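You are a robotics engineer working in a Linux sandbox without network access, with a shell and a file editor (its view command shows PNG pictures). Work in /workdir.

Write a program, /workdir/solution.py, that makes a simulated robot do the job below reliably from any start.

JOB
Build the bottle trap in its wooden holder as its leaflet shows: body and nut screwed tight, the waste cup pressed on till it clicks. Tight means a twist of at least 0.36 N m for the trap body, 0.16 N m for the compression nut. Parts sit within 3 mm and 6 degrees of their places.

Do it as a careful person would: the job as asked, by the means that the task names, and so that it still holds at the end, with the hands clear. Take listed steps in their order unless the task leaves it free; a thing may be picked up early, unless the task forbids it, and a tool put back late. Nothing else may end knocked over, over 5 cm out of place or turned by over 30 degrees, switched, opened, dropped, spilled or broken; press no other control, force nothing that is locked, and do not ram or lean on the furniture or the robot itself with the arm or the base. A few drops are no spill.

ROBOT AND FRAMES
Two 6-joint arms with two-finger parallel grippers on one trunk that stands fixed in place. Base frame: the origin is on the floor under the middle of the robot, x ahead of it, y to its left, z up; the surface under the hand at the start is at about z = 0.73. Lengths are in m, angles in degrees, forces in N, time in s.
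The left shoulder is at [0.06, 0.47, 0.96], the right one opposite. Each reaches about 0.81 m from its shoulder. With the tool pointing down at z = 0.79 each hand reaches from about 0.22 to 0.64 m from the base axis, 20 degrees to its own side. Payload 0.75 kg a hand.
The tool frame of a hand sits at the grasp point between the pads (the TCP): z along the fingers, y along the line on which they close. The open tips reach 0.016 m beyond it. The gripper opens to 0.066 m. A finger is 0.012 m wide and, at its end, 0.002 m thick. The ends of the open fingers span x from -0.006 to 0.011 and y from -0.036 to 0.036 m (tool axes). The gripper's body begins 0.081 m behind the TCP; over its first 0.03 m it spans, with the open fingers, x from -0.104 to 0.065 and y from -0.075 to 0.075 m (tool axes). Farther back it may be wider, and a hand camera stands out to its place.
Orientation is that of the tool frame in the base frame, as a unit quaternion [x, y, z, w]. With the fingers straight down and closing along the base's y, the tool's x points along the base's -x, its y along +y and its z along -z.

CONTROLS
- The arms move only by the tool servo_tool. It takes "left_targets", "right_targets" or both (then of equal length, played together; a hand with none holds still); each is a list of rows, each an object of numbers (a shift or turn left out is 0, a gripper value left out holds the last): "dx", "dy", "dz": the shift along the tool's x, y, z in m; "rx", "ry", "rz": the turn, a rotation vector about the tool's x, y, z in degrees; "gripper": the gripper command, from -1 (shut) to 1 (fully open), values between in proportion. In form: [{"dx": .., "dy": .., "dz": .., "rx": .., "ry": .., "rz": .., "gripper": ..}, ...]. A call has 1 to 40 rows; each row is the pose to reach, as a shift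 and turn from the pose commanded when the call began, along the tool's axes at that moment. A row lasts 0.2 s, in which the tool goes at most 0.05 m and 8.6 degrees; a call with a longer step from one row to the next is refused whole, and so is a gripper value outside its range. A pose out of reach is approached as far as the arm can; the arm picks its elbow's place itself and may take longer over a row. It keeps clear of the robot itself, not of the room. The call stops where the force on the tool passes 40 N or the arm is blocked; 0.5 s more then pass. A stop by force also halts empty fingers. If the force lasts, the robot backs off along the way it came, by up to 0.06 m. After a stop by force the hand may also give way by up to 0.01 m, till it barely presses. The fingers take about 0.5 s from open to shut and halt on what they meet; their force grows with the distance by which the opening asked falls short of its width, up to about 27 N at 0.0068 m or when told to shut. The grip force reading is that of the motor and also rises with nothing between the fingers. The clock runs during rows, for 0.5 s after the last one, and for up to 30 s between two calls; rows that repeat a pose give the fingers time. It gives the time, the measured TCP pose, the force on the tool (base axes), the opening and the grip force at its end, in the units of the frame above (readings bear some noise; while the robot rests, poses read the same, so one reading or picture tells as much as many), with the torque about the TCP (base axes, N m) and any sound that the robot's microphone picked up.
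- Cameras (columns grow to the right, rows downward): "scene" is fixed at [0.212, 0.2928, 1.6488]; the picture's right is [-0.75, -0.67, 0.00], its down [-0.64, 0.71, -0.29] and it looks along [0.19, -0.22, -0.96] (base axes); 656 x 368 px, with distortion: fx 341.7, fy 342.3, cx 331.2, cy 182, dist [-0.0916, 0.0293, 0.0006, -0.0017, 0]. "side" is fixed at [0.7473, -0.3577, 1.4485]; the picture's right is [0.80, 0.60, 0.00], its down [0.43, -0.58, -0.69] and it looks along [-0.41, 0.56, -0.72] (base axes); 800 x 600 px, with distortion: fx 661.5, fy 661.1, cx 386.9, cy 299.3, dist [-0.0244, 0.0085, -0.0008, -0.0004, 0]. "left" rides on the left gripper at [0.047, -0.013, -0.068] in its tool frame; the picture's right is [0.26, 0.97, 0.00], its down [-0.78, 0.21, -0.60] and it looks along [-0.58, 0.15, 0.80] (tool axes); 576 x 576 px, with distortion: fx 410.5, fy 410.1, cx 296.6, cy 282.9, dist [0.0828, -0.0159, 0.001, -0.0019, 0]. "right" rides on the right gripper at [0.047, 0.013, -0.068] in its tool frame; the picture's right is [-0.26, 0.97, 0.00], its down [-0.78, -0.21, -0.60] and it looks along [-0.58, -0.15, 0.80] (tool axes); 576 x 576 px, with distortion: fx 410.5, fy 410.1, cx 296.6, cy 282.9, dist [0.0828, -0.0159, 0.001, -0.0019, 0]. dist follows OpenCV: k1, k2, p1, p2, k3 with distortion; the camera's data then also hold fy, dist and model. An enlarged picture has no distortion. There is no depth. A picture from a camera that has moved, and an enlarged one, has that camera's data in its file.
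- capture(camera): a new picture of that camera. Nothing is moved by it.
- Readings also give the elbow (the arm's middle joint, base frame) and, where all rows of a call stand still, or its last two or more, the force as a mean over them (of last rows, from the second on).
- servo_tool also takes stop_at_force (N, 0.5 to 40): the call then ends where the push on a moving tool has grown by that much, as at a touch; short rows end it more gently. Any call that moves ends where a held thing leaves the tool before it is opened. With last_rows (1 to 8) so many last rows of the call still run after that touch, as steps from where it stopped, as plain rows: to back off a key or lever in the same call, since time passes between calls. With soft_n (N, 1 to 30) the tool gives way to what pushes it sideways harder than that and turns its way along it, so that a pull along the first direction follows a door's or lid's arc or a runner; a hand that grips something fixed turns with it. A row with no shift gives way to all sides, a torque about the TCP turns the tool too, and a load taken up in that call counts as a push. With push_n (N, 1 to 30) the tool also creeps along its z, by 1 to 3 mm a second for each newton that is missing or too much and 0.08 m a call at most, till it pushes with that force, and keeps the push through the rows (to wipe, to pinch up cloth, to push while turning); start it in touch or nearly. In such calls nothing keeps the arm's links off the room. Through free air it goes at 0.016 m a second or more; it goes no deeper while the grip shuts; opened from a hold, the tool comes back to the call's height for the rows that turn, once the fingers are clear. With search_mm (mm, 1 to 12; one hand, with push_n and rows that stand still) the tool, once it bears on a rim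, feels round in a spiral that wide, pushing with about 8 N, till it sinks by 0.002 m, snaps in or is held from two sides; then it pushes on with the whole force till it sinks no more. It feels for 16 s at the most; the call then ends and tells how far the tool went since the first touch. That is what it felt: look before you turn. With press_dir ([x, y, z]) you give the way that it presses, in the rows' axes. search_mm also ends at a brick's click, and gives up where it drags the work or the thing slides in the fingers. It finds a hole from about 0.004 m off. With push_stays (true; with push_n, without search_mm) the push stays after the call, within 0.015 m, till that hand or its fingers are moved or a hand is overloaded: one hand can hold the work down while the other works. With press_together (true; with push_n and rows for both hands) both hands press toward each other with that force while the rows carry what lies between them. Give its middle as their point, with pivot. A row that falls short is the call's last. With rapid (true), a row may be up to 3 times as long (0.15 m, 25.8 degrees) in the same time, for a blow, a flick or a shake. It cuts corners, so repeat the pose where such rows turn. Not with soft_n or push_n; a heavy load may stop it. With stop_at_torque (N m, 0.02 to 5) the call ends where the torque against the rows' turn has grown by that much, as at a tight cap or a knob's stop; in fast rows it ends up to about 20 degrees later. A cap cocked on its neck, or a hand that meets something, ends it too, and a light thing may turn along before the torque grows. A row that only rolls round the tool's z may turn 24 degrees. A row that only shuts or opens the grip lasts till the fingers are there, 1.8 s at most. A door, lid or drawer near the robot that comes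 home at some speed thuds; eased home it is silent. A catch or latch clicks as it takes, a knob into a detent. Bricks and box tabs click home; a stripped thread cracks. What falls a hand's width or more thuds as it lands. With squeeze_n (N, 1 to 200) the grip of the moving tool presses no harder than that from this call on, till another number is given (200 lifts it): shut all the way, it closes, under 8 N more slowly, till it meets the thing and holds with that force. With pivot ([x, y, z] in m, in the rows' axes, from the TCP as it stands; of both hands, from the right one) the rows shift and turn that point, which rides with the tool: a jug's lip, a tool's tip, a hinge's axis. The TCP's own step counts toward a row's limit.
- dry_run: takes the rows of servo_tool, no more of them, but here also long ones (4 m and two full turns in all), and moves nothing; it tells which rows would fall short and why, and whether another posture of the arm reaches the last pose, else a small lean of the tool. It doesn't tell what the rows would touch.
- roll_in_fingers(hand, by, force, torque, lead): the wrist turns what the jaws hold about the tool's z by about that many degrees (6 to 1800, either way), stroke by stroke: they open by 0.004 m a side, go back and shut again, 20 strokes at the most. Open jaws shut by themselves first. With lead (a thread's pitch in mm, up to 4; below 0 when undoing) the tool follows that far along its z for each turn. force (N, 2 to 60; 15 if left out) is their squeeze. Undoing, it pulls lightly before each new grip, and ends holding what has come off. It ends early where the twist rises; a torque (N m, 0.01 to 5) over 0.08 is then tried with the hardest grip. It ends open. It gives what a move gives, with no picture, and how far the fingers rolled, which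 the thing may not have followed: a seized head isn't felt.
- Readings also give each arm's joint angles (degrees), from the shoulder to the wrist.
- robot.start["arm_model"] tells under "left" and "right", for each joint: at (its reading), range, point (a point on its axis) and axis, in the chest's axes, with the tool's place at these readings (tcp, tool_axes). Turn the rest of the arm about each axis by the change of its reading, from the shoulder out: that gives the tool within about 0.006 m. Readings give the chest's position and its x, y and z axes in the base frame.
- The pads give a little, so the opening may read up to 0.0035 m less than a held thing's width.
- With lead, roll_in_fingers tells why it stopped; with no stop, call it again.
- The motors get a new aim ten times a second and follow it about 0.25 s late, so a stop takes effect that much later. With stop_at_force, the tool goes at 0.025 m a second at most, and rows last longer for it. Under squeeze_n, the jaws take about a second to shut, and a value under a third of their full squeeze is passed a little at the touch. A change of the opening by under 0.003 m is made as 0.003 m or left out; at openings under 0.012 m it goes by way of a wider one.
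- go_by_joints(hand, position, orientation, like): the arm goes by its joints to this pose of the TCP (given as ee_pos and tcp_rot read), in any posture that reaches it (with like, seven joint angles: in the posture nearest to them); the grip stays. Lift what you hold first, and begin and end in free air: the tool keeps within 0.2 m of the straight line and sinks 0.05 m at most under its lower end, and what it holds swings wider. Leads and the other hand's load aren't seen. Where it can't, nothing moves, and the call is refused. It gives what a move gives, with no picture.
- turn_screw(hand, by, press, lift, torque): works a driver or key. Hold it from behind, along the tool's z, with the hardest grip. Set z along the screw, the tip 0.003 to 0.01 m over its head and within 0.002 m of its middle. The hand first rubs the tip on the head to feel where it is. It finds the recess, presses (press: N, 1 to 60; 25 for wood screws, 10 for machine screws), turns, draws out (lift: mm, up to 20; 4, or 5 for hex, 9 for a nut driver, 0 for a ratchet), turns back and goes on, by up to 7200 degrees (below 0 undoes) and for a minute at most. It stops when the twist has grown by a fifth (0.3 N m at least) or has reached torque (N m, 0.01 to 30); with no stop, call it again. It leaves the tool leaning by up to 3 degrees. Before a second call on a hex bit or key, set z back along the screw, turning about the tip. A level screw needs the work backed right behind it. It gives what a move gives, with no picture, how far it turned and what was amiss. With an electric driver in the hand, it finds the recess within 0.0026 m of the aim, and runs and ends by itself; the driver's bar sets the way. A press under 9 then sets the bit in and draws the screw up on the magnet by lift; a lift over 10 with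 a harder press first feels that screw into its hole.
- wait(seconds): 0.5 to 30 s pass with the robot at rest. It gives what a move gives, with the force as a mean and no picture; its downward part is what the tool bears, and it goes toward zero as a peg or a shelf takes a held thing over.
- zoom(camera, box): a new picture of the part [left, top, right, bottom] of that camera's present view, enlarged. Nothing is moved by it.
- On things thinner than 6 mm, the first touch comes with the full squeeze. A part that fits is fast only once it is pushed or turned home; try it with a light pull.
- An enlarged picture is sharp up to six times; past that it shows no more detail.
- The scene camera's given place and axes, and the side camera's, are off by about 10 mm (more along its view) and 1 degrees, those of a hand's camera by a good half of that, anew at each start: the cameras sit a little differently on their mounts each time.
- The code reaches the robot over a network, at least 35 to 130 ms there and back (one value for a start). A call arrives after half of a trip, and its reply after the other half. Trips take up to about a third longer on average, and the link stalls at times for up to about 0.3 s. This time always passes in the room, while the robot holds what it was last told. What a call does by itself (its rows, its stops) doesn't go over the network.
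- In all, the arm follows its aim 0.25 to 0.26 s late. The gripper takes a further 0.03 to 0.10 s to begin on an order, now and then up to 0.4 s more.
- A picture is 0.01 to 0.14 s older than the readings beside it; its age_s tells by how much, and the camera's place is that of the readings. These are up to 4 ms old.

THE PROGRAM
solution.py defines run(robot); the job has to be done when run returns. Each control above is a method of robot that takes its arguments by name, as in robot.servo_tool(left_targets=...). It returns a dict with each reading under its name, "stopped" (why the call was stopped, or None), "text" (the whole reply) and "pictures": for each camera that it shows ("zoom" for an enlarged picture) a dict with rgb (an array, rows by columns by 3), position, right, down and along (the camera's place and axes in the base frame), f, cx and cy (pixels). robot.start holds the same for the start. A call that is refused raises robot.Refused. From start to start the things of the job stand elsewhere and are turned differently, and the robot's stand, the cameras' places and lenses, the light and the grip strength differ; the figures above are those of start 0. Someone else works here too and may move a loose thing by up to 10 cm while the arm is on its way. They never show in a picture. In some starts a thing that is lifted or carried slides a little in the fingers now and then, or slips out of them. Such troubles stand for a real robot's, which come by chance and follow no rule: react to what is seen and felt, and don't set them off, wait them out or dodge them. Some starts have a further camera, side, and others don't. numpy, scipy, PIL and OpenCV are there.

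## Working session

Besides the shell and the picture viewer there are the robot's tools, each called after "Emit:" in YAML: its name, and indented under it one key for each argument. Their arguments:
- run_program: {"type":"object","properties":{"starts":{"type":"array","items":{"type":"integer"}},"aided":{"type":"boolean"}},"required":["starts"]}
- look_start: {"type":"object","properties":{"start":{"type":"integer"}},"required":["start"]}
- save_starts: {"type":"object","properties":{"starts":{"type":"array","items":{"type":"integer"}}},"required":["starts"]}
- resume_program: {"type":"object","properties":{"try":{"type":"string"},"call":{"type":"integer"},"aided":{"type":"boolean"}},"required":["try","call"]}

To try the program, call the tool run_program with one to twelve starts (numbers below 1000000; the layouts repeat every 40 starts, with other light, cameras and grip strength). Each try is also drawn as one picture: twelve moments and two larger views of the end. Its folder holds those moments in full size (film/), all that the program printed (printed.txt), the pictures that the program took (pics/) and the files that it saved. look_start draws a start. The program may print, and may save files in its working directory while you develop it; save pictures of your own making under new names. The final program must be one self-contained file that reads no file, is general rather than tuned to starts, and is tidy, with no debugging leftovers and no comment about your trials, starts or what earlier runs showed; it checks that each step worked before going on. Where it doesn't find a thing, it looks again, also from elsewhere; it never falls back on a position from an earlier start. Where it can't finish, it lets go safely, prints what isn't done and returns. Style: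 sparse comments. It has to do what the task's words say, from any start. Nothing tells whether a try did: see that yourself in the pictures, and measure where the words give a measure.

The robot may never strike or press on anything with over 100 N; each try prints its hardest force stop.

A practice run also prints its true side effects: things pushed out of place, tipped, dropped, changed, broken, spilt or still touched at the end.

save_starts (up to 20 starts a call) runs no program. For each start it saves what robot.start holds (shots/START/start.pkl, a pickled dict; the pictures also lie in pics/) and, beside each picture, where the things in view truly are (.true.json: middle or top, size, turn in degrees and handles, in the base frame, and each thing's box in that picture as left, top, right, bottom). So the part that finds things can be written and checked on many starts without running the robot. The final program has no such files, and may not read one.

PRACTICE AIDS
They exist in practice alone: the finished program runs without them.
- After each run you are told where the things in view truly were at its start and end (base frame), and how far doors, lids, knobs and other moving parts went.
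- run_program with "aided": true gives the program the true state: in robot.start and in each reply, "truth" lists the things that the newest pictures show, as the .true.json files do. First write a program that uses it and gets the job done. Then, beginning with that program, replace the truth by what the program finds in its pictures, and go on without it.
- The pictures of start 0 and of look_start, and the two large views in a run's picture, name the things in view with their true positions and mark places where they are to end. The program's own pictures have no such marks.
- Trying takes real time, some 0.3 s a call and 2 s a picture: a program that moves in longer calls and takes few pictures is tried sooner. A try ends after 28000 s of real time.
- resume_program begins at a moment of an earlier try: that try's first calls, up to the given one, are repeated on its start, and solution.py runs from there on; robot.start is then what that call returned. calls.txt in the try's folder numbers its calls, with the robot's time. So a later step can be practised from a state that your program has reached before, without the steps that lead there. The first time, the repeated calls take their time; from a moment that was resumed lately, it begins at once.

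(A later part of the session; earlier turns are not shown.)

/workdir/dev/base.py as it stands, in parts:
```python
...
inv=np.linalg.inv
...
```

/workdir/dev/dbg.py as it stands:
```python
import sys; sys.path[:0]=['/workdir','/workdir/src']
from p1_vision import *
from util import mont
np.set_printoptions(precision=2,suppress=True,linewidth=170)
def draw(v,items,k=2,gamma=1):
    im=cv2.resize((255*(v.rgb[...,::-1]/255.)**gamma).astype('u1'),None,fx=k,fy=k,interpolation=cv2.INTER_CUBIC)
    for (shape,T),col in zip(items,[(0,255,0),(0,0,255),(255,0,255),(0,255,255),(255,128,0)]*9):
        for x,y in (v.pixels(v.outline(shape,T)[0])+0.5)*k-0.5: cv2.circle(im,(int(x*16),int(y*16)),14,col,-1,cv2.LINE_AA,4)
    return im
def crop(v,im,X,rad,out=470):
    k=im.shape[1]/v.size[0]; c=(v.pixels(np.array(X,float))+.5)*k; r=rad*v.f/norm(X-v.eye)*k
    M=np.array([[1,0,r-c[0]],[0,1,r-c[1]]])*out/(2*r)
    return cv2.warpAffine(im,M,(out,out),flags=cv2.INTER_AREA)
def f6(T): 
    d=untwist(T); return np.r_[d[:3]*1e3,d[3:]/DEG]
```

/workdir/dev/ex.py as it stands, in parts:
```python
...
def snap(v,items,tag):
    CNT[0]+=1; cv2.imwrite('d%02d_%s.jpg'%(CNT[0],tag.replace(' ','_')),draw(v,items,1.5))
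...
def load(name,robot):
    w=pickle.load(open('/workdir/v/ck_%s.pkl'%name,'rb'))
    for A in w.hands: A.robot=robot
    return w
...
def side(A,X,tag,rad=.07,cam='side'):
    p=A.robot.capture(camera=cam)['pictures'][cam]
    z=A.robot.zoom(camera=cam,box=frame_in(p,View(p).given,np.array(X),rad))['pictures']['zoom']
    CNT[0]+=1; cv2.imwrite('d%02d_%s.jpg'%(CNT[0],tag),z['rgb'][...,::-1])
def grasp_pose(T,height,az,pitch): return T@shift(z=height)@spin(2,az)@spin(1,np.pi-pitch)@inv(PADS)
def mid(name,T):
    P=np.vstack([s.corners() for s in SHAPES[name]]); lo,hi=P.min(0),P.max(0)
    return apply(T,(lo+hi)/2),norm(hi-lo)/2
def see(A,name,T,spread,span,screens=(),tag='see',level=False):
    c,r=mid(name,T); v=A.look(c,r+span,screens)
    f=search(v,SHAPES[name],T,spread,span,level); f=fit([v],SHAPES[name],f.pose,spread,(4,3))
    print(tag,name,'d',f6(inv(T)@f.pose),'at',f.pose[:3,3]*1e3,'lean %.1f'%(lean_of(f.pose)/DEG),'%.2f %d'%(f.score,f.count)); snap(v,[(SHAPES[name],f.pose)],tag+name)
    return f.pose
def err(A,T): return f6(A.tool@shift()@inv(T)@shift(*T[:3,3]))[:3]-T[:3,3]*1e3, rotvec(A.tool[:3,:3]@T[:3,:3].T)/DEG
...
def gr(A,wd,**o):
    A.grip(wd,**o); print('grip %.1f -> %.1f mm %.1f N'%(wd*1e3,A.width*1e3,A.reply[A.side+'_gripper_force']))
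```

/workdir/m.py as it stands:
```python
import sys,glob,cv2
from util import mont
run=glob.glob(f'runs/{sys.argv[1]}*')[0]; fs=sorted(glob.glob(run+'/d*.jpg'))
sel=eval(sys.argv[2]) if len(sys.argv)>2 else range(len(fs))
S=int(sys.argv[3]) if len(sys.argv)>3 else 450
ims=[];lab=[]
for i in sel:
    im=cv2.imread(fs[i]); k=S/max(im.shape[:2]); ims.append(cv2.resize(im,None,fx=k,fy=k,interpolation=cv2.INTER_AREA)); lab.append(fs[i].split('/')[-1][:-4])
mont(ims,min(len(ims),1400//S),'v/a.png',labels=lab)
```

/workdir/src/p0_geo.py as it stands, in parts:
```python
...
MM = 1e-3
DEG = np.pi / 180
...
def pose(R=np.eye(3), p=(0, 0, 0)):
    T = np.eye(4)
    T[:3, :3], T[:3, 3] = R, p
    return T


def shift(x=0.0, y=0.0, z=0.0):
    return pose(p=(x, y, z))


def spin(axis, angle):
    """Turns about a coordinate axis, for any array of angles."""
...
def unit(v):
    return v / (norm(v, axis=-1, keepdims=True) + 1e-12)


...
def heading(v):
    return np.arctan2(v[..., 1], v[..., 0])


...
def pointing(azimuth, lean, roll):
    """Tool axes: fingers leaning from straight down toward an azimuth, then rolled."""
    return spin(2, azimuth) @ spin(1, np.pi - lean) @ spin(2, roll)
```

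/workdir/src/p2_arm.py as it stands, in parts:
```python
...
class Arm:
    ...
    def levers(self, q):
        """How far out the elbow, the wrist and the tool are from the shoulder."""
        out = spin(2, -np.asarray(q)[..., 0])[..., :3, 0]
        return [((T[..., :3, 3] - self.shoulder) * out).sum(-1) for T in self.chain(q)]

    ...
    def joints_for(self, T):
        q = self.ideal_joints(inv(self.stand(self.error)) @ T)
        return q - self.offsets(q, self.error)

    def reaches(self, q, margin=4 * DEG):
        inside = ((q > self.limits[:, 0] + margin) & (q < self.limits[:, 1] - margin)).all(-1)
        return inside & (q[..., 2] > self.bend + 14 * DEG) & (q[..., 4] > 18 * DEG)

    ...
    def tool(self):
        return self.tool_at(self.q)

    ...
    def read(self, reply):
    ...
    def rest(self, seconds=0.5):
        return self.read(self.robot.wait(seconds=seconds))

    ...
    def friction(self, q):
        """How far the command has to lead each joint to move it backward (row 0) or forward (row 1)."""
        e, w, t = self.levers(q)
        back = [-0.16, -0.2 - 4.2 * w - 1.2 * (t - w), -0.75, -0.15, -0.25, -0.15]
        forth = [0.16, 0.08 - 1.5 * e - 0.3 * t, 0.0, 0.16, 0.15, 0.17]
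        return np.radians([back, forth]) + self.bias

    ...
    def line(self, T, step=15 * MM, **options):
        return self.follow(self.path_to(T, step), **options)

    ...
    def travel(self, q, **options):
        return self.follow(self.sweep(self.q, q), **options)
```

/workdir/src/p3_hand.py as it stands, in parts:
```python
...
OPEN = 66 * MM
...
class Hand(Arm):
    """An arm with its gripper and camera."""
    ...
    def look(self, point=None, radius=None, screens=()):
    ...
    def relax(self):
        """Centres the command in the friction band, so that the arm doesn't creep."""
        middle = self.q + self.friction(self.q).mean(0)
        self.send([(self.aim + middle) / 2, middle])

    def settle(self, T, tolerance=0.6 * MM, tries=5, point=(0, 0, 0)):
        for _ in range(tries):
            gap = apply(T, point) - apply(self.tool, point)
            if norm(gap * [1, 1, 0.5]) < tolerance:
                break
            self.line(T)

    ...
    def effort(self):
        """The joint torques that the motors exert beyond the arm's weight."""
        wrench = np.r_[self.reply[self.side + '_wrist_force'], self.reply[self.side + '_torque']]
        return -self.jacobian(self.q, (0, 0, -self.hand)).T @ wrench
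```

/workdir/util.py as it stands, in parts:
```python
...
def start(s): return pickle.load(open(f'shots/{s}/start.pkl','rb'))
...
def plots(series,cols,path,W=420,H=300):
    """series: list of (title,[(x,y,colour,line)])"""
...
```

View /workdir/v/a.png

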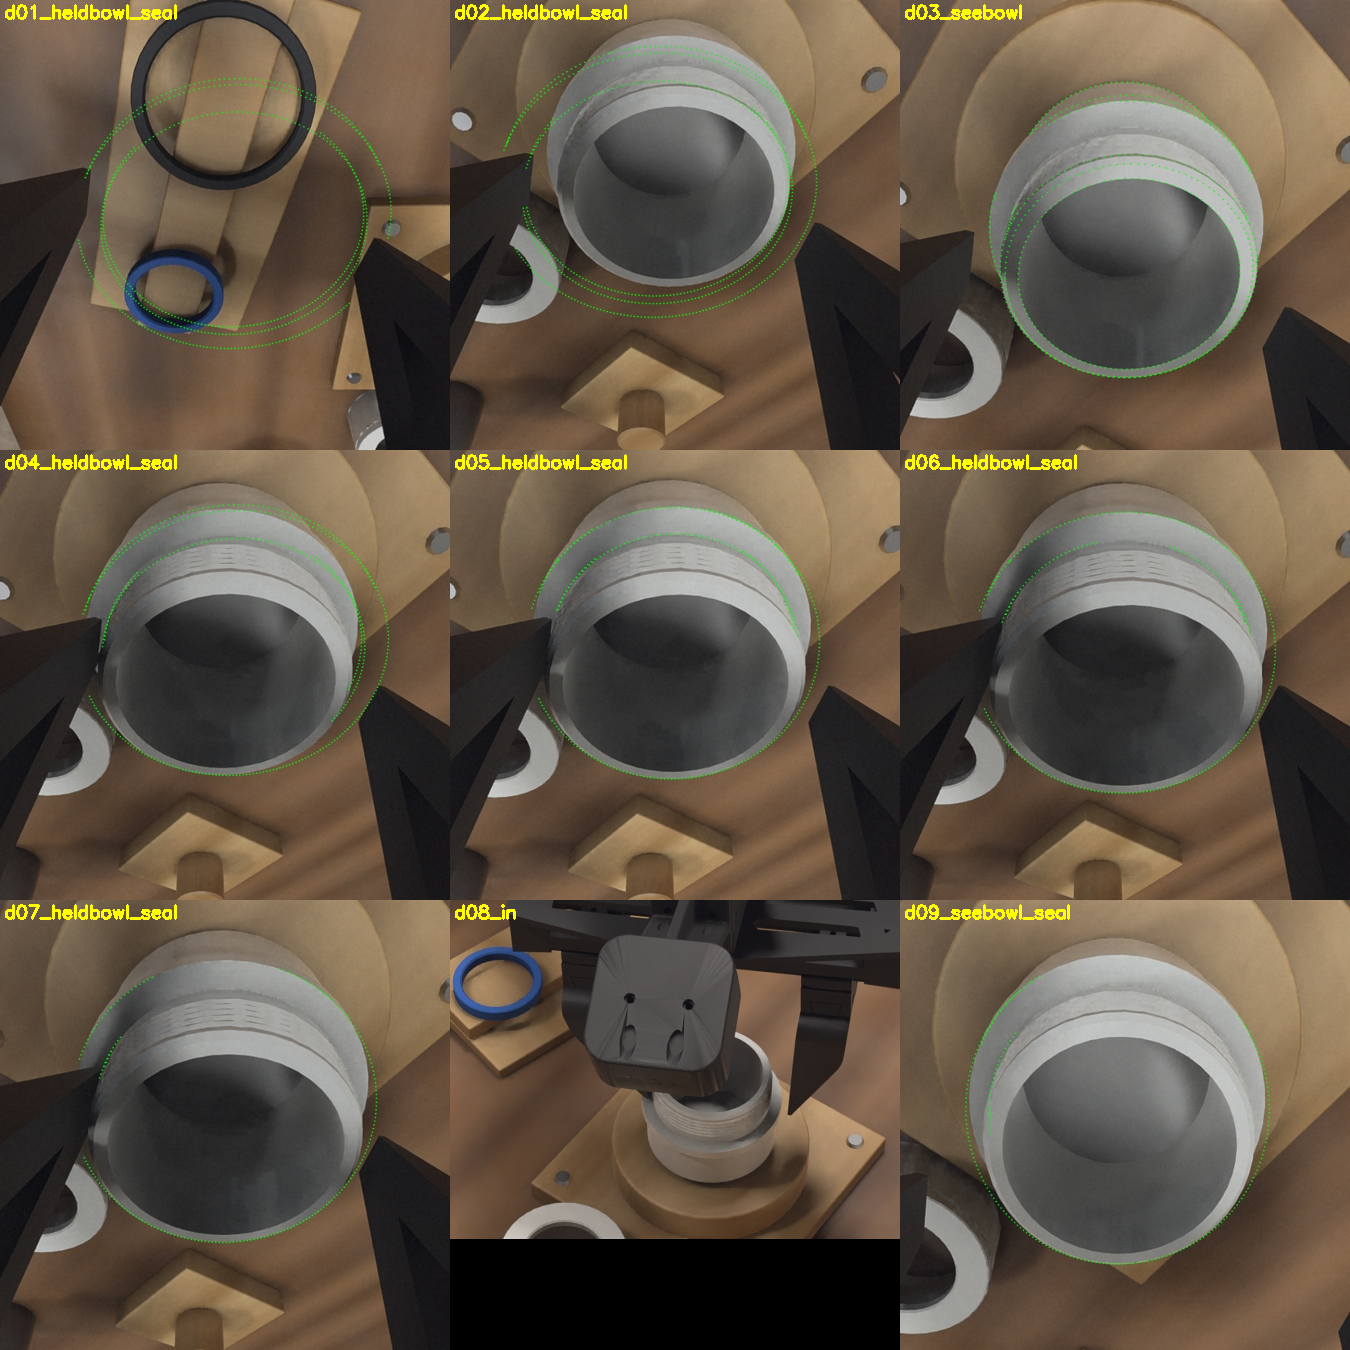

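```bash
cd /workdir; cat >> dev/ex.py <<'E'
def oval(A,name,T,screens=(),tag='oval'):
    """fit with squash along the closing axis"""
    c,r=mid(name,T); v=A.look(c,r+.004,screens); out=[]
    y=A.tool[:3,1]; T=T@spin(2,heading(T[:3,:3].T@y)-np.pi/2)
    class Ov:
        def __init__(s,b,ky,kx): s.b=b; s.k=np.array([kx,ky,1.])
        def edges(s,e,st):
            P,D=s.b.edges(e,st); u=unit(P*[1,1,0]); return P+u*(s.k-1)*[1,1,0],D
        def blocks(s,P,e):
            u=unit(P*[1,1,0]); return s.b.blocks(P-u*(s.k-1)*[1,1,0],e)
    for sq in np.arange(0,8.1,.5):
      for gx in (0,1):
        sh=[Ov(SHAPES[name][0],1-sq/2*MM,1+gx*sq/2*MM)]
        f=fit([v],sh,T,[.002]*3+[.05,.05,1e-4],(16,8,4,3)); out.append((f.score,sq,gx,f,sh))
    sc,sq,gx,f,sh=max(out,key=lambda o:o[0])
    print(tag,'w %.1f'%(A.width*1e3),'squash',sq,gx,'%.2f'%sc,f6(inv(T)@f.pose),f.pose[:3,3]*1e3); snap(v,[(sh,f.pose)],tag)
    return f.pose
E
cat > solution.py <<'E'
import sys; sys.path[:0]=['/workdir/dev','/workdir/src']
from ex import *
def run(robot):
    w=load('b',robot); A=w.hands[0]; T=w.T; H=w.H; B=w.B
    g=lambda T:grasp_pose(T,.0005,-105*DEG,0)
    for wd in (.057,.056,.055,.0535):
        A.settle(g(T),.6*MM); A.relax(); print('at',*err(A,g(T)))
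        gr(A,wd,rows=4); A.rest(1); print(A.width)
        T1=oval(A,'bowl seal',T); side(A,T[:3,3],'s',.04); I=inv(A.tool)@T1
        A.line(shift(z=.004)@A.tool,2*MM); A.rest(1); oval(A,'bowl seal',A.tool@I,tag='up')
        A.line(g(T),2*MM); A.relax(); gr(A,OPEN)
        T=see(A,'bowl seal',T,[.002,.002,.0005]+[.002,.002,1e-4],.003)
E
```

```text
(no output)
```

Emit:
resume_program:
  try: "016_start0"
  call: 69
  aided: true

```text
start 0: the program ran to its end; ended at 162 s after 59 calls; force stops 0; side effects: none; picture: runs/018_start0/film.png
truly, at the start (base frame, m): trap bowl middle [0.604, 0.145, 0.76], turned -52.0 degrees; bowl seal middle [0.323, 0.187, 0.746], turned -105.0 degrees; inlet tube middle [0.454, -0.108, 0.782], turned 43.0 degrees; tube seal middle [0.302, 0.109, 0.747], turned -105.0 degrees; basket strainer middle [0.411, 0.327, 0.744], turned 158.0 degrees; trap body middle [0.558, 0.31, 0.756], turned 165.0 degrees; compression nut middle [0.421, 0.006, 0.742], turned 73.0 degrees; waste cup middle [0.334, -0.065, 0.749], turned 102.0 degrees; soap tank middle [0.31, 0.41, 0.753], turned -90.0 degrees; drip dish middle [0.395, 0.41, 0.738], turned -90.0 degrees; bristle head middle [0.49, 0.41, 0.749], turned -90.0 degrees; tube stand middle [0.525, -0.035, 0.747], turned -90.0 degrees; tank cap middle [0.565, 0.41, 0.739], turned -90.0 degrees; seal rest middle [0.314, 0.153, 0.737], turned -15.0 degrees
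truly, at the end (base frame, m): trap bowl middle [0.435, 0.091, 0.768], turned -90.0 degrees; bowl seal middle [0.325, 0.184, 0.746], turned -105.0 degrees; inlet tube middle [0.454, -0.108, 0.782], turned 43.0 degrees; tube seal middle [0.303, 0.108, 0.747], turned -105.0 degrees; basket strainer middle [0.411, 0.327, 0.744], turned 158.0 degrees; trap body middle [0.558, 0.31, 0.756], turned 165.0 degrees; compression nut middle [0.421, 0.006, 0.742], turned 73.0 degrees; waste cup middle [0.334, -0.065, 0.749], turned 102.0 degrees; seal rest middle [0.314, 0.152, 0.737], turned -15.0 degrees; soap tank middle [0.31, 0.41, 0.753], turned -90.0 degrees; plate divider middle [0.375, -0.48, 0.778], turned -90.0 degrees; drip dish middle [0.395, 0.41, 0.738], turned -90.0 degrees; plate divider middle [0.415, -0.48, 0.778], turned -90.0 degrees; plate divider middle [0.455, -0.48, 0.778], turned -90.0 degrees; bristle head middle [0.49, 0.41, 0.749], turned -90.0 degrees; tube stand middle [0.525, -0.035, 0.747], turned -90.0 degrees
at [ 0.16 -0.14 -0.26] [0.07 0.07 0.2 ]
grip 57.0 -> 57.3 mm 1.4 N
0.0573
oval w 57.3 squash 1.0 0 0.81 [ 0.21  0.98  0.05 -0.13 -0.29  0.  ] [320.34 183.04 744.61]
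up w 57.3 squash 1.5 0 0.80 [-0.02 -0.04 -0.29  0.17  0.14 -0.  ] [319.84 183.31 744.85]
grip 66.0 -> 65.9 mm 0.1 N
see bowl seal d [-0.23  0.18  0.26  0.03  0.04 -0.  ] at [319.22 183.67 744.82] lean 0.4 0.83 676
at [-0.37 -0.42 -0.21] [-0.06 -0.03  0.17]
grip 56.0 -> 56.2 mm 1.0 N
0.0562
oval w 56.2 squash 2.0 0 0.80 [ 0.46  0.81 -0.1  -0.03 -0.16 -0.  ] [319.88 183.02 744.71]
up w 56.2 squash 1.0 1 0.80 [ 0.75  0.23 -1.78  0.2   0.16 -0.  ] [319.28 182.69 743.53]
grip 66.0 -> 65.9 mm 0.1 N
see bowl seal d [ 0.95 -1.34 -0.28 -0.22  0.11  0.  ] at [320.16 182.33 744.53] lean 0.5 0.83 678
at [-1.65  0.96 -1.  ] [0.04 0.27 0.1 ]
grip 55.0 -> 55.4 mm 0.4 N
0.0554
oval w 55.4 squash 2.0 1 0.77 [ 1.49 -0.62 -1.94  0.27  0.83  0.  ] [319.17 181.05 742.6 ]
up w 55.4 squash 2.5 0 0.78 [-1.2  -0.27  1.09 -0.35 -1.31 -0.  ] [318.68 182.81 744.23]
grip 66.0 -> 65.9 mm 0.0 N
see bowl seal d [ 0.03 -1.15 -0.07 -0.11  0.05 -0.  ] at [320.2  181.18 744.45] lean 0.5 0.83 674
at [ 0.14 -0.43 -0.29] [-0.48 -0.39  0.02]
grip 53.5 -> 51.1 mm 0.8 N
0.0534
oval w 53.4 squash 2.5 1 0.76 [ 1.53  1.05 -2.45  0.35  1.22  0.  ] [320.79 179.43 742.  ]
up w 53.8 squash 2.5 1 0.75 [ 0.16  0.09 -0.87 -0.18 -0.42 -0.  ] [320.68 179.18 741.61]
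grip 66.0 -> 65.5 mm 0.0 N
see bowl seal d [ 1.16 -0.79 -0.24 -0.3   0.22 -0.  ] at [321.35 180.4  744.2 ] lean 0.9 0.82 677
```

```bash
cd /workdir; python3 m.py 018 "[0,1,2,8,9,10,12,13,14]"
```

```text
(no output)
```

View /workdir/v/a.png

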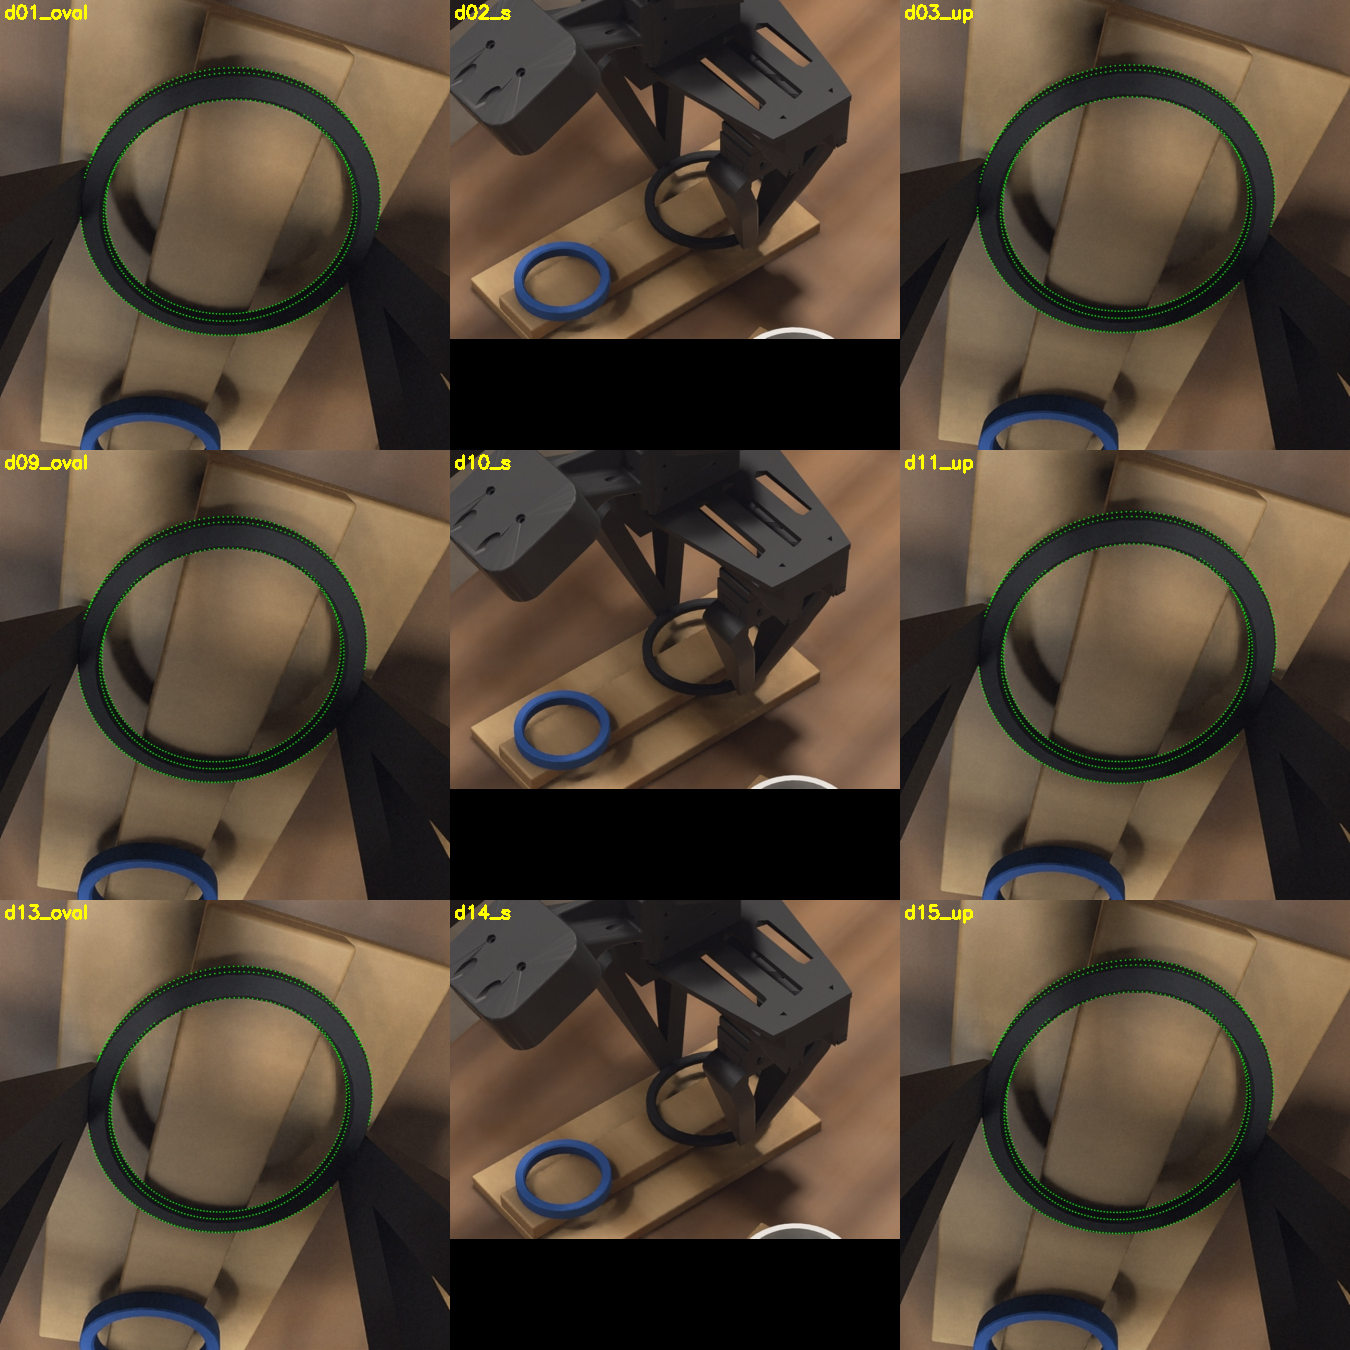

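```bash
cd /workdir; cat > solution.py <<'E'
import sys; sys.path[:0]=['/workdir/dev','/workdir/src']
from ex import *
def run(robot):
    rng=np.random.default_rng(int(robot.start['left_ee_pos'][0]*1e4))
    L,R=Hand(robot,'left'),Hand(robot,'right'); out=[]
    for A in (R,L): A.travel(A.joints_for(shift(0.3,0.5*A.sign,1.0)@pointing(0,0,0)))
    for A in (L,R):
        n=0
        while n<7:
            r=rng.uniform(.25,.68); az=-A.sign*rng.uniform(65,110)*DEG if r>.45 else -A.sign*rng.uniform(0,60)*DEG
            # stay high or over free air; posture is what matters
            T=shift(*A.shoulder[:2]+r*np.array([np.cos(az),np.sin(az)]),rng.uniform(.86,.97))@pointing(az+rng.uniform(-1,1),rng.uniform(0,30)*DEG,rng.uniform(-1.5,1.5))
            q=A.joints_for(T)
            if not A.reaches(q,10*DEG) or q[2]<A.bend+.45 or T[0,3]<.2: continue
            n+=1; A.travel(q)
            for d in ([0,0,4],[0,0,-4],[0,0,15],[0,0,-15],[0,0,-4],rng.normal(0,3,3),rng.normal(0,3,3)):
                A.relax(); q0=A.q.copy(); G=shift(*np.array(d)*MM)@A.tool; A.line(G,4*MM)
                out.append(dict(side=A.side,d=d,q0=q0,qt=A.joints_for(G),q=A.q.copy(),aim=A.aim.copy(),eff=A.effort(),lev=A.levers(A.q),err=(A.tool-G)[:3,3],band=A.friction(A.q)))
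        A.travel(A.joints_for(shift(0.3,0.5*A.sign,1.0)@pointing(0,0,0)))
    pickle.dump(out,open('fr.pkl','wb'))
E
```

```text
(no output)
```

Emit:
run_program:
  starts: [0,1,2]

```text
start 0: the program ran to its end; ended at 329 s after 214 calls; force stops 0; side effects: none; picture: runs/019_start0/film.png
truly, at the start (base frame, m): trap bowl middle [0.604, 0.145, 0.76], turned -52.0 degrees; bowl seal middle [0.323, 0.187, 0.746], turned -105.0 degrees; inlet tube middle [0.454, -0.108, 0.782], turned 43.0 degrees; tube seal middle [0.302, 0.109, 0.747], turned -105.0 degrees; basket strainer middle [0.411, 0.327, 0.744], turned 158.0 degrees; trap body middle [0.558, 0.31, 0.756], turned 165.0 degrees; compression nut middle [0.421, 0.006, 0.742], turned 73.0 degrees; waste cup middle [0.334, -0.065, 0.749], turned 102.0 degrees; soap tank middle [0.31, 0.41, 0.753], turned -90.0 degrees; drip dish middle [0.395, 0.41, 0.738], turned -90.0 degrees; bristle head middle [0.49, 0.41, 0.749], turned -90.0 degrees; tube stand middle [0.525, -0.035, 0.747], turned -90.0 degrees; tank cap middle [0.565, 0.41, 0.739], turned -90.0 degrees; seal rest middle [0.314, 0.153, 0.737], turned -15.0 degrees
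truly, at the end (base frame, m): trap bowl middle [0.604, 0.145, 0.76], turned -52.0 degrees; bowl seal middle [0.323, 0.187, 0.746], turned -105.0 degrees; inlet tube middle [0.454, -0.108, 0.782], turned 43.0 degrees; tube seal middle [0.302, 0.109, 0.747], turned -105.0 degrees; basket strainer middle [0.411, 0.327, 0.744], turned 158.0 degrees; trap body middle [0.558, 0.31, 0.756], turned 165.0 degrees; compression nut middle [0.421, 0.006, 0.742], turned 73.0 degrees; waste cup middle [0.334, -0.065, 0.749], turned 102.0 degrees; plate divider middle [0.375, -0.48, 0.778], turned -90.0 degrees; plate divider middle [0.415, -0.48, 0.778], turned -90.0 degrees; soap tank middle [0.31, 0.41, 0.753], turned -90.0 degrees; plate divider middle [0.455, -0.48, 0.778], turned -90.0 degrees; plate divider middle [0.495, -0.48, 0.778], turned -90.0 degrees; drip dish middle [0.395, 0.41, 0.738], turned -90.0 degrees; divider block middle [0.455, -0.48, 0.741], turned -90.0 degrees; plate divider middle [0.535, -0.48, 0.778], turned -90.0 degrees

start 1: the program ran to its end; ended at 314 s after 214 calls; force stops 0; side effects: none; picture: runs/019_start1/film.png
truly, at the start (base frame, m): trap bowl middle [0.607, -0.085, 0.76], turned -13.0 degrees; bowl seal middle [0.347, -0.005, 0.746], turned -80.0 degrees; inlet tube middle [0.395, -0.231, 0.782], turned 7.0 degrees; tube seal middle [0.361, -0.084, 0.747], turned -80.0 degrees; basket strainer middle [0.367, 0.097, 0.744], turned 102.0 degrees; trap body middle [0.595, 0.13, 0.756], turned 166.0 degrees; compression nut middle [0.478, 0.092, 0.742], turned 161.0 degrees; waste cup middle [0.582, -0.261, 0.749], turned 91.0 degrees; seal rest middle [0.353, -0.04, 0.737], turned 10.0 degrees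; tube stand middle [0.575, -0.185, 0.747], turned -90.0 degrees; soap tank middle [0.36, 0.26, 0.753], turned -90.0 degrees; drip dish middle [0.445, 0.26, 0.738], turned -90.0 degrees
truly, at the end (base frame, m): trap bowl middle [0.607, -0.085, 0.76], turned -13.0 degrees; bowl seal middle [0.347, -0.005, 0.746], turned -80.0 degrees; inlet tube middle [0.395, -0.231, 0.782], turned 7.0 degrees; tube seal middle [0.361, -0.084, 0.747], turned -80.0 degrees; basket strainer middle [0.367, 0.097, 0.744], turned 102.0 degrees; trap body middle [0.595, 0.13, 0.756], turned 166.0 degrees; compression nut middle [0.478, 0.092, 0.742], turned 161.0 degrees; waste cup middle [0.582, -0.261, 0.749], turned 91.0 degrees; plate divider middle [0.425, -0.63, 0.778], turned -90.0 degrees; plate divider middle [0.465, -0.63, 0.778], turned -90.0 degrees; green tea towel middle [0.451, 0.609, 0.754], its own corners [[0.445, 0.627, 0.733], [0.538, 0.499, 0.745], [0.37, 0.535, 0.733], [0.41, 0.743, 0.733]], 23% lying open; plate divider middle [0.505, -0.63, 0.778], turned -90.0 degrees; plate divider middle [0.545, -0.63, 0.778], turned -90.0 degrees; divider block middle [0.505, -0.63, 0.741], turned -90.0 degrees; soap tank middle [0.36, 0.26, 0.753], turned -90.0 degrees; plate divider middle [0.585, -0.63, 0.778], turned -90.0 degrees

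start 2: the program ran to its end; ended at 316 s after 214 calls; force stops 0; side effects: none; picture: runs/019_start2/film.png
truly, at the start (base frame, m): trap bowl middle [0.469, 0.104, 0.76], turned -84.0 degrees; bowl seal middle [0.312, -0.067, 0.746], turned -117.0 degrees; inlet tube middle [0.26, -0.242, 0.782], turned -134.0 degrees; tube seal middle [0.276, -0.138, 0.747], turned -117.0 degrees; basket strainer middle [0.376, 0.105, 0.744], turned -47.0 degrees; trap body middle [0.602, 0.01, 0.756], turned -52.0 degrees; compression nut middle [0.619, -0.271, 0.742], turned 116.0 degrees; waste cup middle [0.511, -0.13, 0.749], turned -3.0 degrees; soap tank middle [0.31, 0.21, 0.753], turned -90.0 degrees; drip dish middle [0.395, 0.21, 0.738], turned -90.0 degrees; seal rest middle [0.296, -0.098, 0.737], turned -27.0 degrees; bristle head middle [0.49, 0.21, 0.749], turned -90.0 degrees; tube stand middle [0.525, -0.235, 0.747], turned -90.0 degrees; tank cap middle [0.565, 0.21, 0.739], turned -90.0 degrees
truly, at the end (base frame, m): trap bowl middle [0.469, 0.104, 0.76], turned -84.0 degrees; bowl seal middle [0.312, -0.067, 0.746], turned -117.0 degrees; inlet tube middle [0.26, -0.242, 0.782], turned -134.0 degrees; tube seal middle [0.276, -0.138, 0.747], turned -117.0 degrees; basket strainer middle [0.376, 0.105, 0.744], turned -47.0 degrees; trap body middle [0.602, 0.01, 0.756], turned -52.0 degrees; compression nut middle [0.619, -0.271, 0.742], turned 116.0 degrees; waste cup middle [0.511, -0.13, 0.749], turned -3.0 degrees; green tea towel middle [0.401, 0.559, 0.754], its own corners [[0.395, 0.577, 0.733], [0.488, 0.449, 0.745], [0.32, 0.485, 0.733], [0.36, 0.693, 0.733]], 23% lying open; plate divider middle [0.375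, -0.68, 0.778], turned -90.0 degrees; plate divider middle [0.415, -0.68, 0.778], turned -90.0 degrees; plate divider middle [0.455, -0.68, 0.778], turned -90.0 degrees; plate divider middle [0.495, -0.68, 0.778], turned -90.0 degrees; divider block middle [0.455, -0.68, 0.741], turned -90.0 degrees; plate divider middle [0.535, -0.68, 0.778], turned -90.0 degrees; soap tank middle [0.31, 0.21, 0.753], turned -90.0 degrees
```

```bash
cd /workdir; cat > t7.py <<'E'
import sys; sys.path[:0]=['dev','src']
from dbg import *; from util import *
D=[]
for s in (0,1,2):
    for i,d in enumerate(pickle.load(open(f'runs/019_start{s}/fr.pkl','rb'))): d['s']=s; d['k']=i%7; D.append(d)
E=np.array([d['err'] for d in D])*1e3; K=np.array([d['k'] for d in D])
for k in range(7): print(k,D[k]['d'],E[K==k].mean(0),E[K==k].std(0))
kp=np.array([118,126,196,33,86,20])
P=[]
cols=[(200,0,0),(0,150,0),(0,0,220),(200,150,0),(150,0,200),(0,150,200)]
for j in (0,1,2,4):
  for mode in (0,1):
    ss=[]
    for ci,(s,h) in enumerate([(s,h) for s in (0,1,2) for h in ('left','right')]):
        dd=[d for d in D if d['s']==s and d['side']==h and abs(d['q'][j]-d['q0'][j])>.15*DEG]
        x=np.array([{0:d['lev'][1],1:d['lev'][2],2:d['lev'][2]-d['lev'][0],4:d['lev'][2]-d['lev'][1]}[j] for d in dd])
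        y=np.array([(d['aim'][j]-d['q'][j]) if mode==0 else d['eff'][j]/kp[j] for d in dd])/DEG
        ss.append((x,y,cols[ci]))
    P.append((f'j{j} '+['lead','effort'][mode],ss))
plots(P,4,'v/a.png',380,380)
E
python3 t7.py
```

```text
0 [0, 0, 4] [-0.62 -0.01 -2.3 ] [0.46 0.78 1.18]
1 [0, 0, -4] [-0.01 -0.06 -0.3 ] [0.5  0.44 0.7 ]
2 [0, 0, 15] [-0.7   0.09 -3.36] [0.58 0.88 1.21]
3 [0, 0, -15] [ 0.03 -0.02 -0.27] [0.56 0.61 0.87]
4 [0, 0, -4] [-0.11 -0.14 -0.44] [0.53 0.51 1.21]
5 [3.75 0.71 0.87] [-0.41 -0.1  -0.96] [0.63 0.75 1.33]
6 [2.14 0.8  1.77] [-0.39 -0.02 -1.25] [0.59 0.86 1.  ]
```

View /workdir/v/a.png

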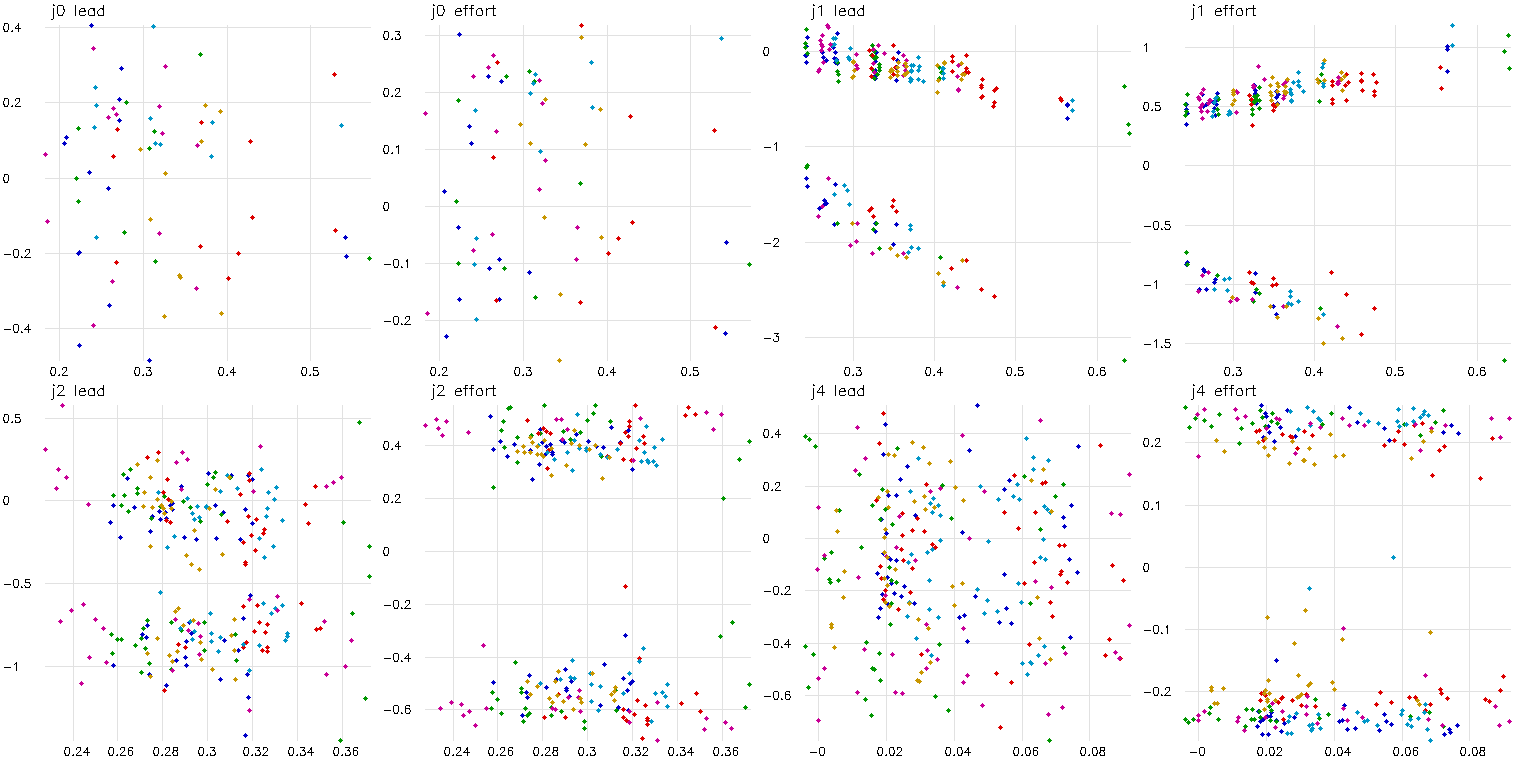

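```bash
cd /workdir; cat >> t7.py <<'E'
for j in range(6):
  for way in (-1,1):
    dd=[d for d in D if way*(d['q'][j]-d['q0'][j])>.15*DEG and way*(d['qt'][j]-d['q0'][j])>.04*DEG]
    if len(dd)<5: continue
    X=np.array([[1,*d['lev']] for d in dd]); y=np.array([d['aim'][j]-d['q'][j] for d in dd])/DEG
    old=np.array([d['band'][int(way>0),j] for d in dd])/DEG
    c=np.linalg.solve(X.T@X+np.diag([0,.003,.003,.003]),X.T@y)
    print(j,way,len(dd),'old res %.2f +- %.2f'%((y-old).mean(),(y-old).std()),'mean %.2f std %.2f'%(y.mean(),y.std()),c,'%.2f'%(y-X@c).std())
E
python3 t7.py | tail -12
```

```text
0 -1 28 old res -0.05 +- 0.14 mean -0.21 std 0.14 [-0.32 -0.53 -0.88  1.22] 0.14
0 1 36 old res -0.01 +- 0.11 mean 0.15 std 0.11 [ 0.2   0.1   0.57 -0.65] 0.11
1 -1 56 old res -0.39 +- 0.15 mean -1.88 std 0.38 [-0.87 -2.57 -3.2   0.11] 0.11
1 1 163 old res -0.04 +- 0.11 mean -0.17 std 0.19 [ 0.24 -0.89 -0.55 -0.5 ] 0.11
2 -1 118 old res -0.09 +- 0.18 mean -0.84 std 0.18 [-1.   -0.11  0.57 -0.05] 0.18
2 1 131 old res -0.02 +- 0.18 mean -0.02 std 0.18 [ 0.38  0.91 -0.63 -0.7 ] 0.18
3 -1 68 old res 0.12 +- 0.25 mean -0.03 std 0.25 [-0.73 -2.99 -0.1   2.55] 0.24
3 1 58 old res -0.16 +- 0.22 mean -0.00 std 0.22 [ 0.11  0.05 -0.15 -0.21] 0.22
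4 -1 151 old res -0.03 +- 0.22 mean -0.28 std 0.22 [-0.77 -1.14  1.43  0.27] 0.20
4 1 123 old res -0.03 +- 0.19 mean 0.12 std 0.19 [ 0.57  1.09 -0.41 -1.07] 0.18
5 -1 82 old res 0.01 +- 0.22 mean -0.14 std 0.22 [ 0.   -0.2  -1.21  0.7 ] 0.21
5 1 97 old res -0.03 +- 0.21 mean 0.14 std 0.21 [ 0.1  -0.11  1.69 -1.37] 0.21
```

```bash
cd /workdir; python3 - <<'E'
s=open('/workdir/src/p2_arm.py').read()
a=s.index("        back = [-0.16"); b=s.index("        return np.radians([back, forth])")
s=s[:a]+"""        back = [-0.2, -0.87 - 2.6 * e - 3.1 * w, -0.84, -0.12, -0.28, -0.14]
        forth = [0.16, 0.24 - 0.9 * e - 0.55 * w - 0.5 * t, -0.02, 0.12, 0.12, 0.14]
"""+s[b:]
open('/workdir/src/p2_arm.py','w').write(s)
E
cat > solution.py <<'E'
import sys; sys.path[:0]=['/workdir/dev','/workdir/src']
from ex import *
def run(robot):
    w=load('b',robot); A=w.hands[0]; T=w.T; H=w.H; B=w.B
    g=lambda T:grasp_pose(T,.001,-105*DEG,0)
    for wd in (.058,.057,.056,.055):
        A.settle(g(T),.6*MM); A.relax(); print('at',*err(A,g(T)))
        gr(A,wd,rows=4); A.rest(1); print(A.width)
        T1=oval(A,'bowl seal',T); I=inv(A.tool)@T1
        A.line(shift(z=.006)@A.tool,2*MM); A.rest(2); print('up',*err(A,g(T))); oval(A,'bowl seal',A.tool@I,tag='up'); side(A,T[:3,3],'s',.04)
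        A.line(g(T),2*MM); A.relax(); gr(A,OPEN)
        T=see(A,'bowl seal',T,[.002,.002,.0005]+[.002,.002,1e-4],.003)
E
```

```text
(no output)
```

Emit:
resume_program:
  try: "016_start0"
  call: 69
  aided: true

```text
start 0: the program ran to its end; ended at 178 s after 67 calls; force stops 0; side effects: none; picture: runs/020_start0/film.png
truly, at the start (base frame, m): trap bowl middle [0.604, 0.145, 0.76], turned -52.0 degrees; bowl seal middle [0.323, 0.187, 0.746], turned -105.0 degrees; inlet tube middle [0.454, -0.108, 0.782], turned 43.0 degrees; tube seal middle [0.302, 0.109, 0.747], turned -105.0 degrees; basket strainer middle [0.411, 0.327, 0.744], turned 158.0 degrees; trap body middle [0.558, 0.31, 0.756], turned 165.0 degrees; compression nut middle [0.421, 0.006, 0.742], turned 73.0 degrees; waste cup middle [0.334, -0.065, 0.749], turned 102.0 degrees; soap tank middle [0.31, 0.41, 0.753], turned -90.0 degrees; drip dish middle [0.395, 0.41, 0.738], turned -90.0 degrees; bristle head middle [0.49, 0.41, 0.749], turned -90.0 degrees; tube stand middle [0.525, -0.035, 0.747], turned -90.0 degrees; tank cap middle [0.565, 0.41, 0.739], turned -90.0 degrees; seal rest middle [0.314, 0.153, 0.737], turned -15.0 degrees
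truly, at the end (base frame, m): trap bowl middle [0.435, 0.091, 0.768], turned -90.0 degrees; bowl seal middle [0.33, 0.182, 0.746], turned -106.0 degrees; inlet tube middle [0.454, -0.108, 0.782], turned 43.0 degrees; tube seal middle [0.302, 0.109, 0.747], turned -105.0 degrees; basket strainer middle [0.411, 0.327, 0.744], turned 158.0 degrees; trap body middle [0.558, 0.31, 0.756], turned 165.0 degrees; compression nut middle [0.421, 0.006, 0.742], turned 73.0 degrees; waste cup middle [0.334, -0.065, 0.749], turned 102.0 degrees; seal rest middle [0.314, 0.152, 0.737], turned -15.0 degrees; plate divider middle [0.375, -0.48, 0.778], turned -90.0 degrees; soap tank middle [0.31, 0.41, 0.753], turned -90.0 degrees; drip dish middle [0.395, 0.41, 0.738], turned -90.0 degrees; plate divider middle [0.415, -0.48, 0.778], turned -90.0 degrees; plate divider middle [0.455, -0.48, 0.778], turned -90.0 degrees; bristle head middle [0.49, 0.41, 0.749], turned -90.0 degrees; tube stand middle [0.525, -0.035, 0.747], turned -90.0 degrees
at [ 0.07 -0.31  0.1 ] [-0.11 -0.07  0.2 ]
grip 58.0 -> 58.1 mm 0.7 N
0.0581
oval w 58.1 squash 0.5 0 0.81 [0.28 1.31 0.41 0.06 0.08 0.  ] [320.65 182.88 744.96]
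up [ 1.32 -1.3   6.89] [-0.42 -0.38  0.2 ]
up w 58.1 squash 0.5 1 0.50 [-0.45 -0.74 -3.07  2.78 -3.67 -0.  ] [320.61 182.94 748.35]
grip 66.0 -> 65.9 mm 0.1 N
see bowl seal d [ 1.36 -0.54  0.34  0.01 -0.   -0.  ] at [320.81 182.95 744.89] lean 0.4 0.83 677
at [ 0.91 -0.78  0.16] [-0.28 -0.22  0.21]
grip 57.0 -> 57.3 mm 1.4 N
0.0569
oval w 56.9 squash 1.5 0 0.81 [ 0.58  1.69 -0.07 -0.02  0.11 -0.  ] [322.3  181.96 744.81]
up [ 2.06 -2.07  6.71] [-0.51 -0.44  0.2 ]
up w 56.9 squash 0.5 0 0.53 [-0.24  0.04 -3.45  1.4  -3.14  0.  ] [323.46 181.38 747.6 ]
grip 66.0 -> 65.9 mm 0.0 N
see bowl seal d [ 2.84 -2.04 -0.1   0.02 -0.04 -0.  ] at [323.65 180.91 744.76] lean 0.4 0.84 680
at [ 1.3  -2.23  2.57] [-0.59 -0.52  0.12]
grip 56.0 -> 56.2 mm 0.9 N
0.0562
oval w 56.2 squash 2.0 0 0.60 [-0.1   1.74  0.92  0.1   0.97 -0.  ] [325.36 180.57 745.68]
up [ 1.52 -2.77  8.54] [-0.69 -0.6   0.11]
up w 56.2 squash 1.0 0 0.52 [-0.14  0.06 -3.43  1.61 -3.69  0.01] [325.78 180.27 748.14]
grip 66.0 -> 65.9 mm 0.1 N
see bowl seal d [ 2.16 -1.38 -0.03 -0.01 -0.   -0.  ] at [325.81 179.53 744.71] lean 0.4 0.83 682
at [ 0.91 -1.83  0.13] [-0.44 -0.37  0.08]
grip 55.0 -> 55.4 mm 1.3 N
0.0554
oval w 55.4 squash 2.5 0 0.79 [ 0.36  1.93 -0.4  -0.34 -0.79 -0.  ] [327.58 178.69 744.3 ]
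up [ 1.05 -2.11  6.86] [-0.43 -0.39 -0.03]
up w 55.0 squash 1.0 1 0.51 [-0.46 -0.72 -2.49  3.54 -1.32  0.01] [327.11 178.96 748.48]
grip 66.0 -> 65.9 mm 0.1 N
see bowl seal d [ 1.24 -0.39  0.12 -0.05 -0.02  0.  ] at [327.05 179.14 744.82] lean 0.3 0.82 676
```

```bash
cd /workdir; python3 m.py 020 "[0,1,2,8,9,10]"
```

```text
(no output)
```

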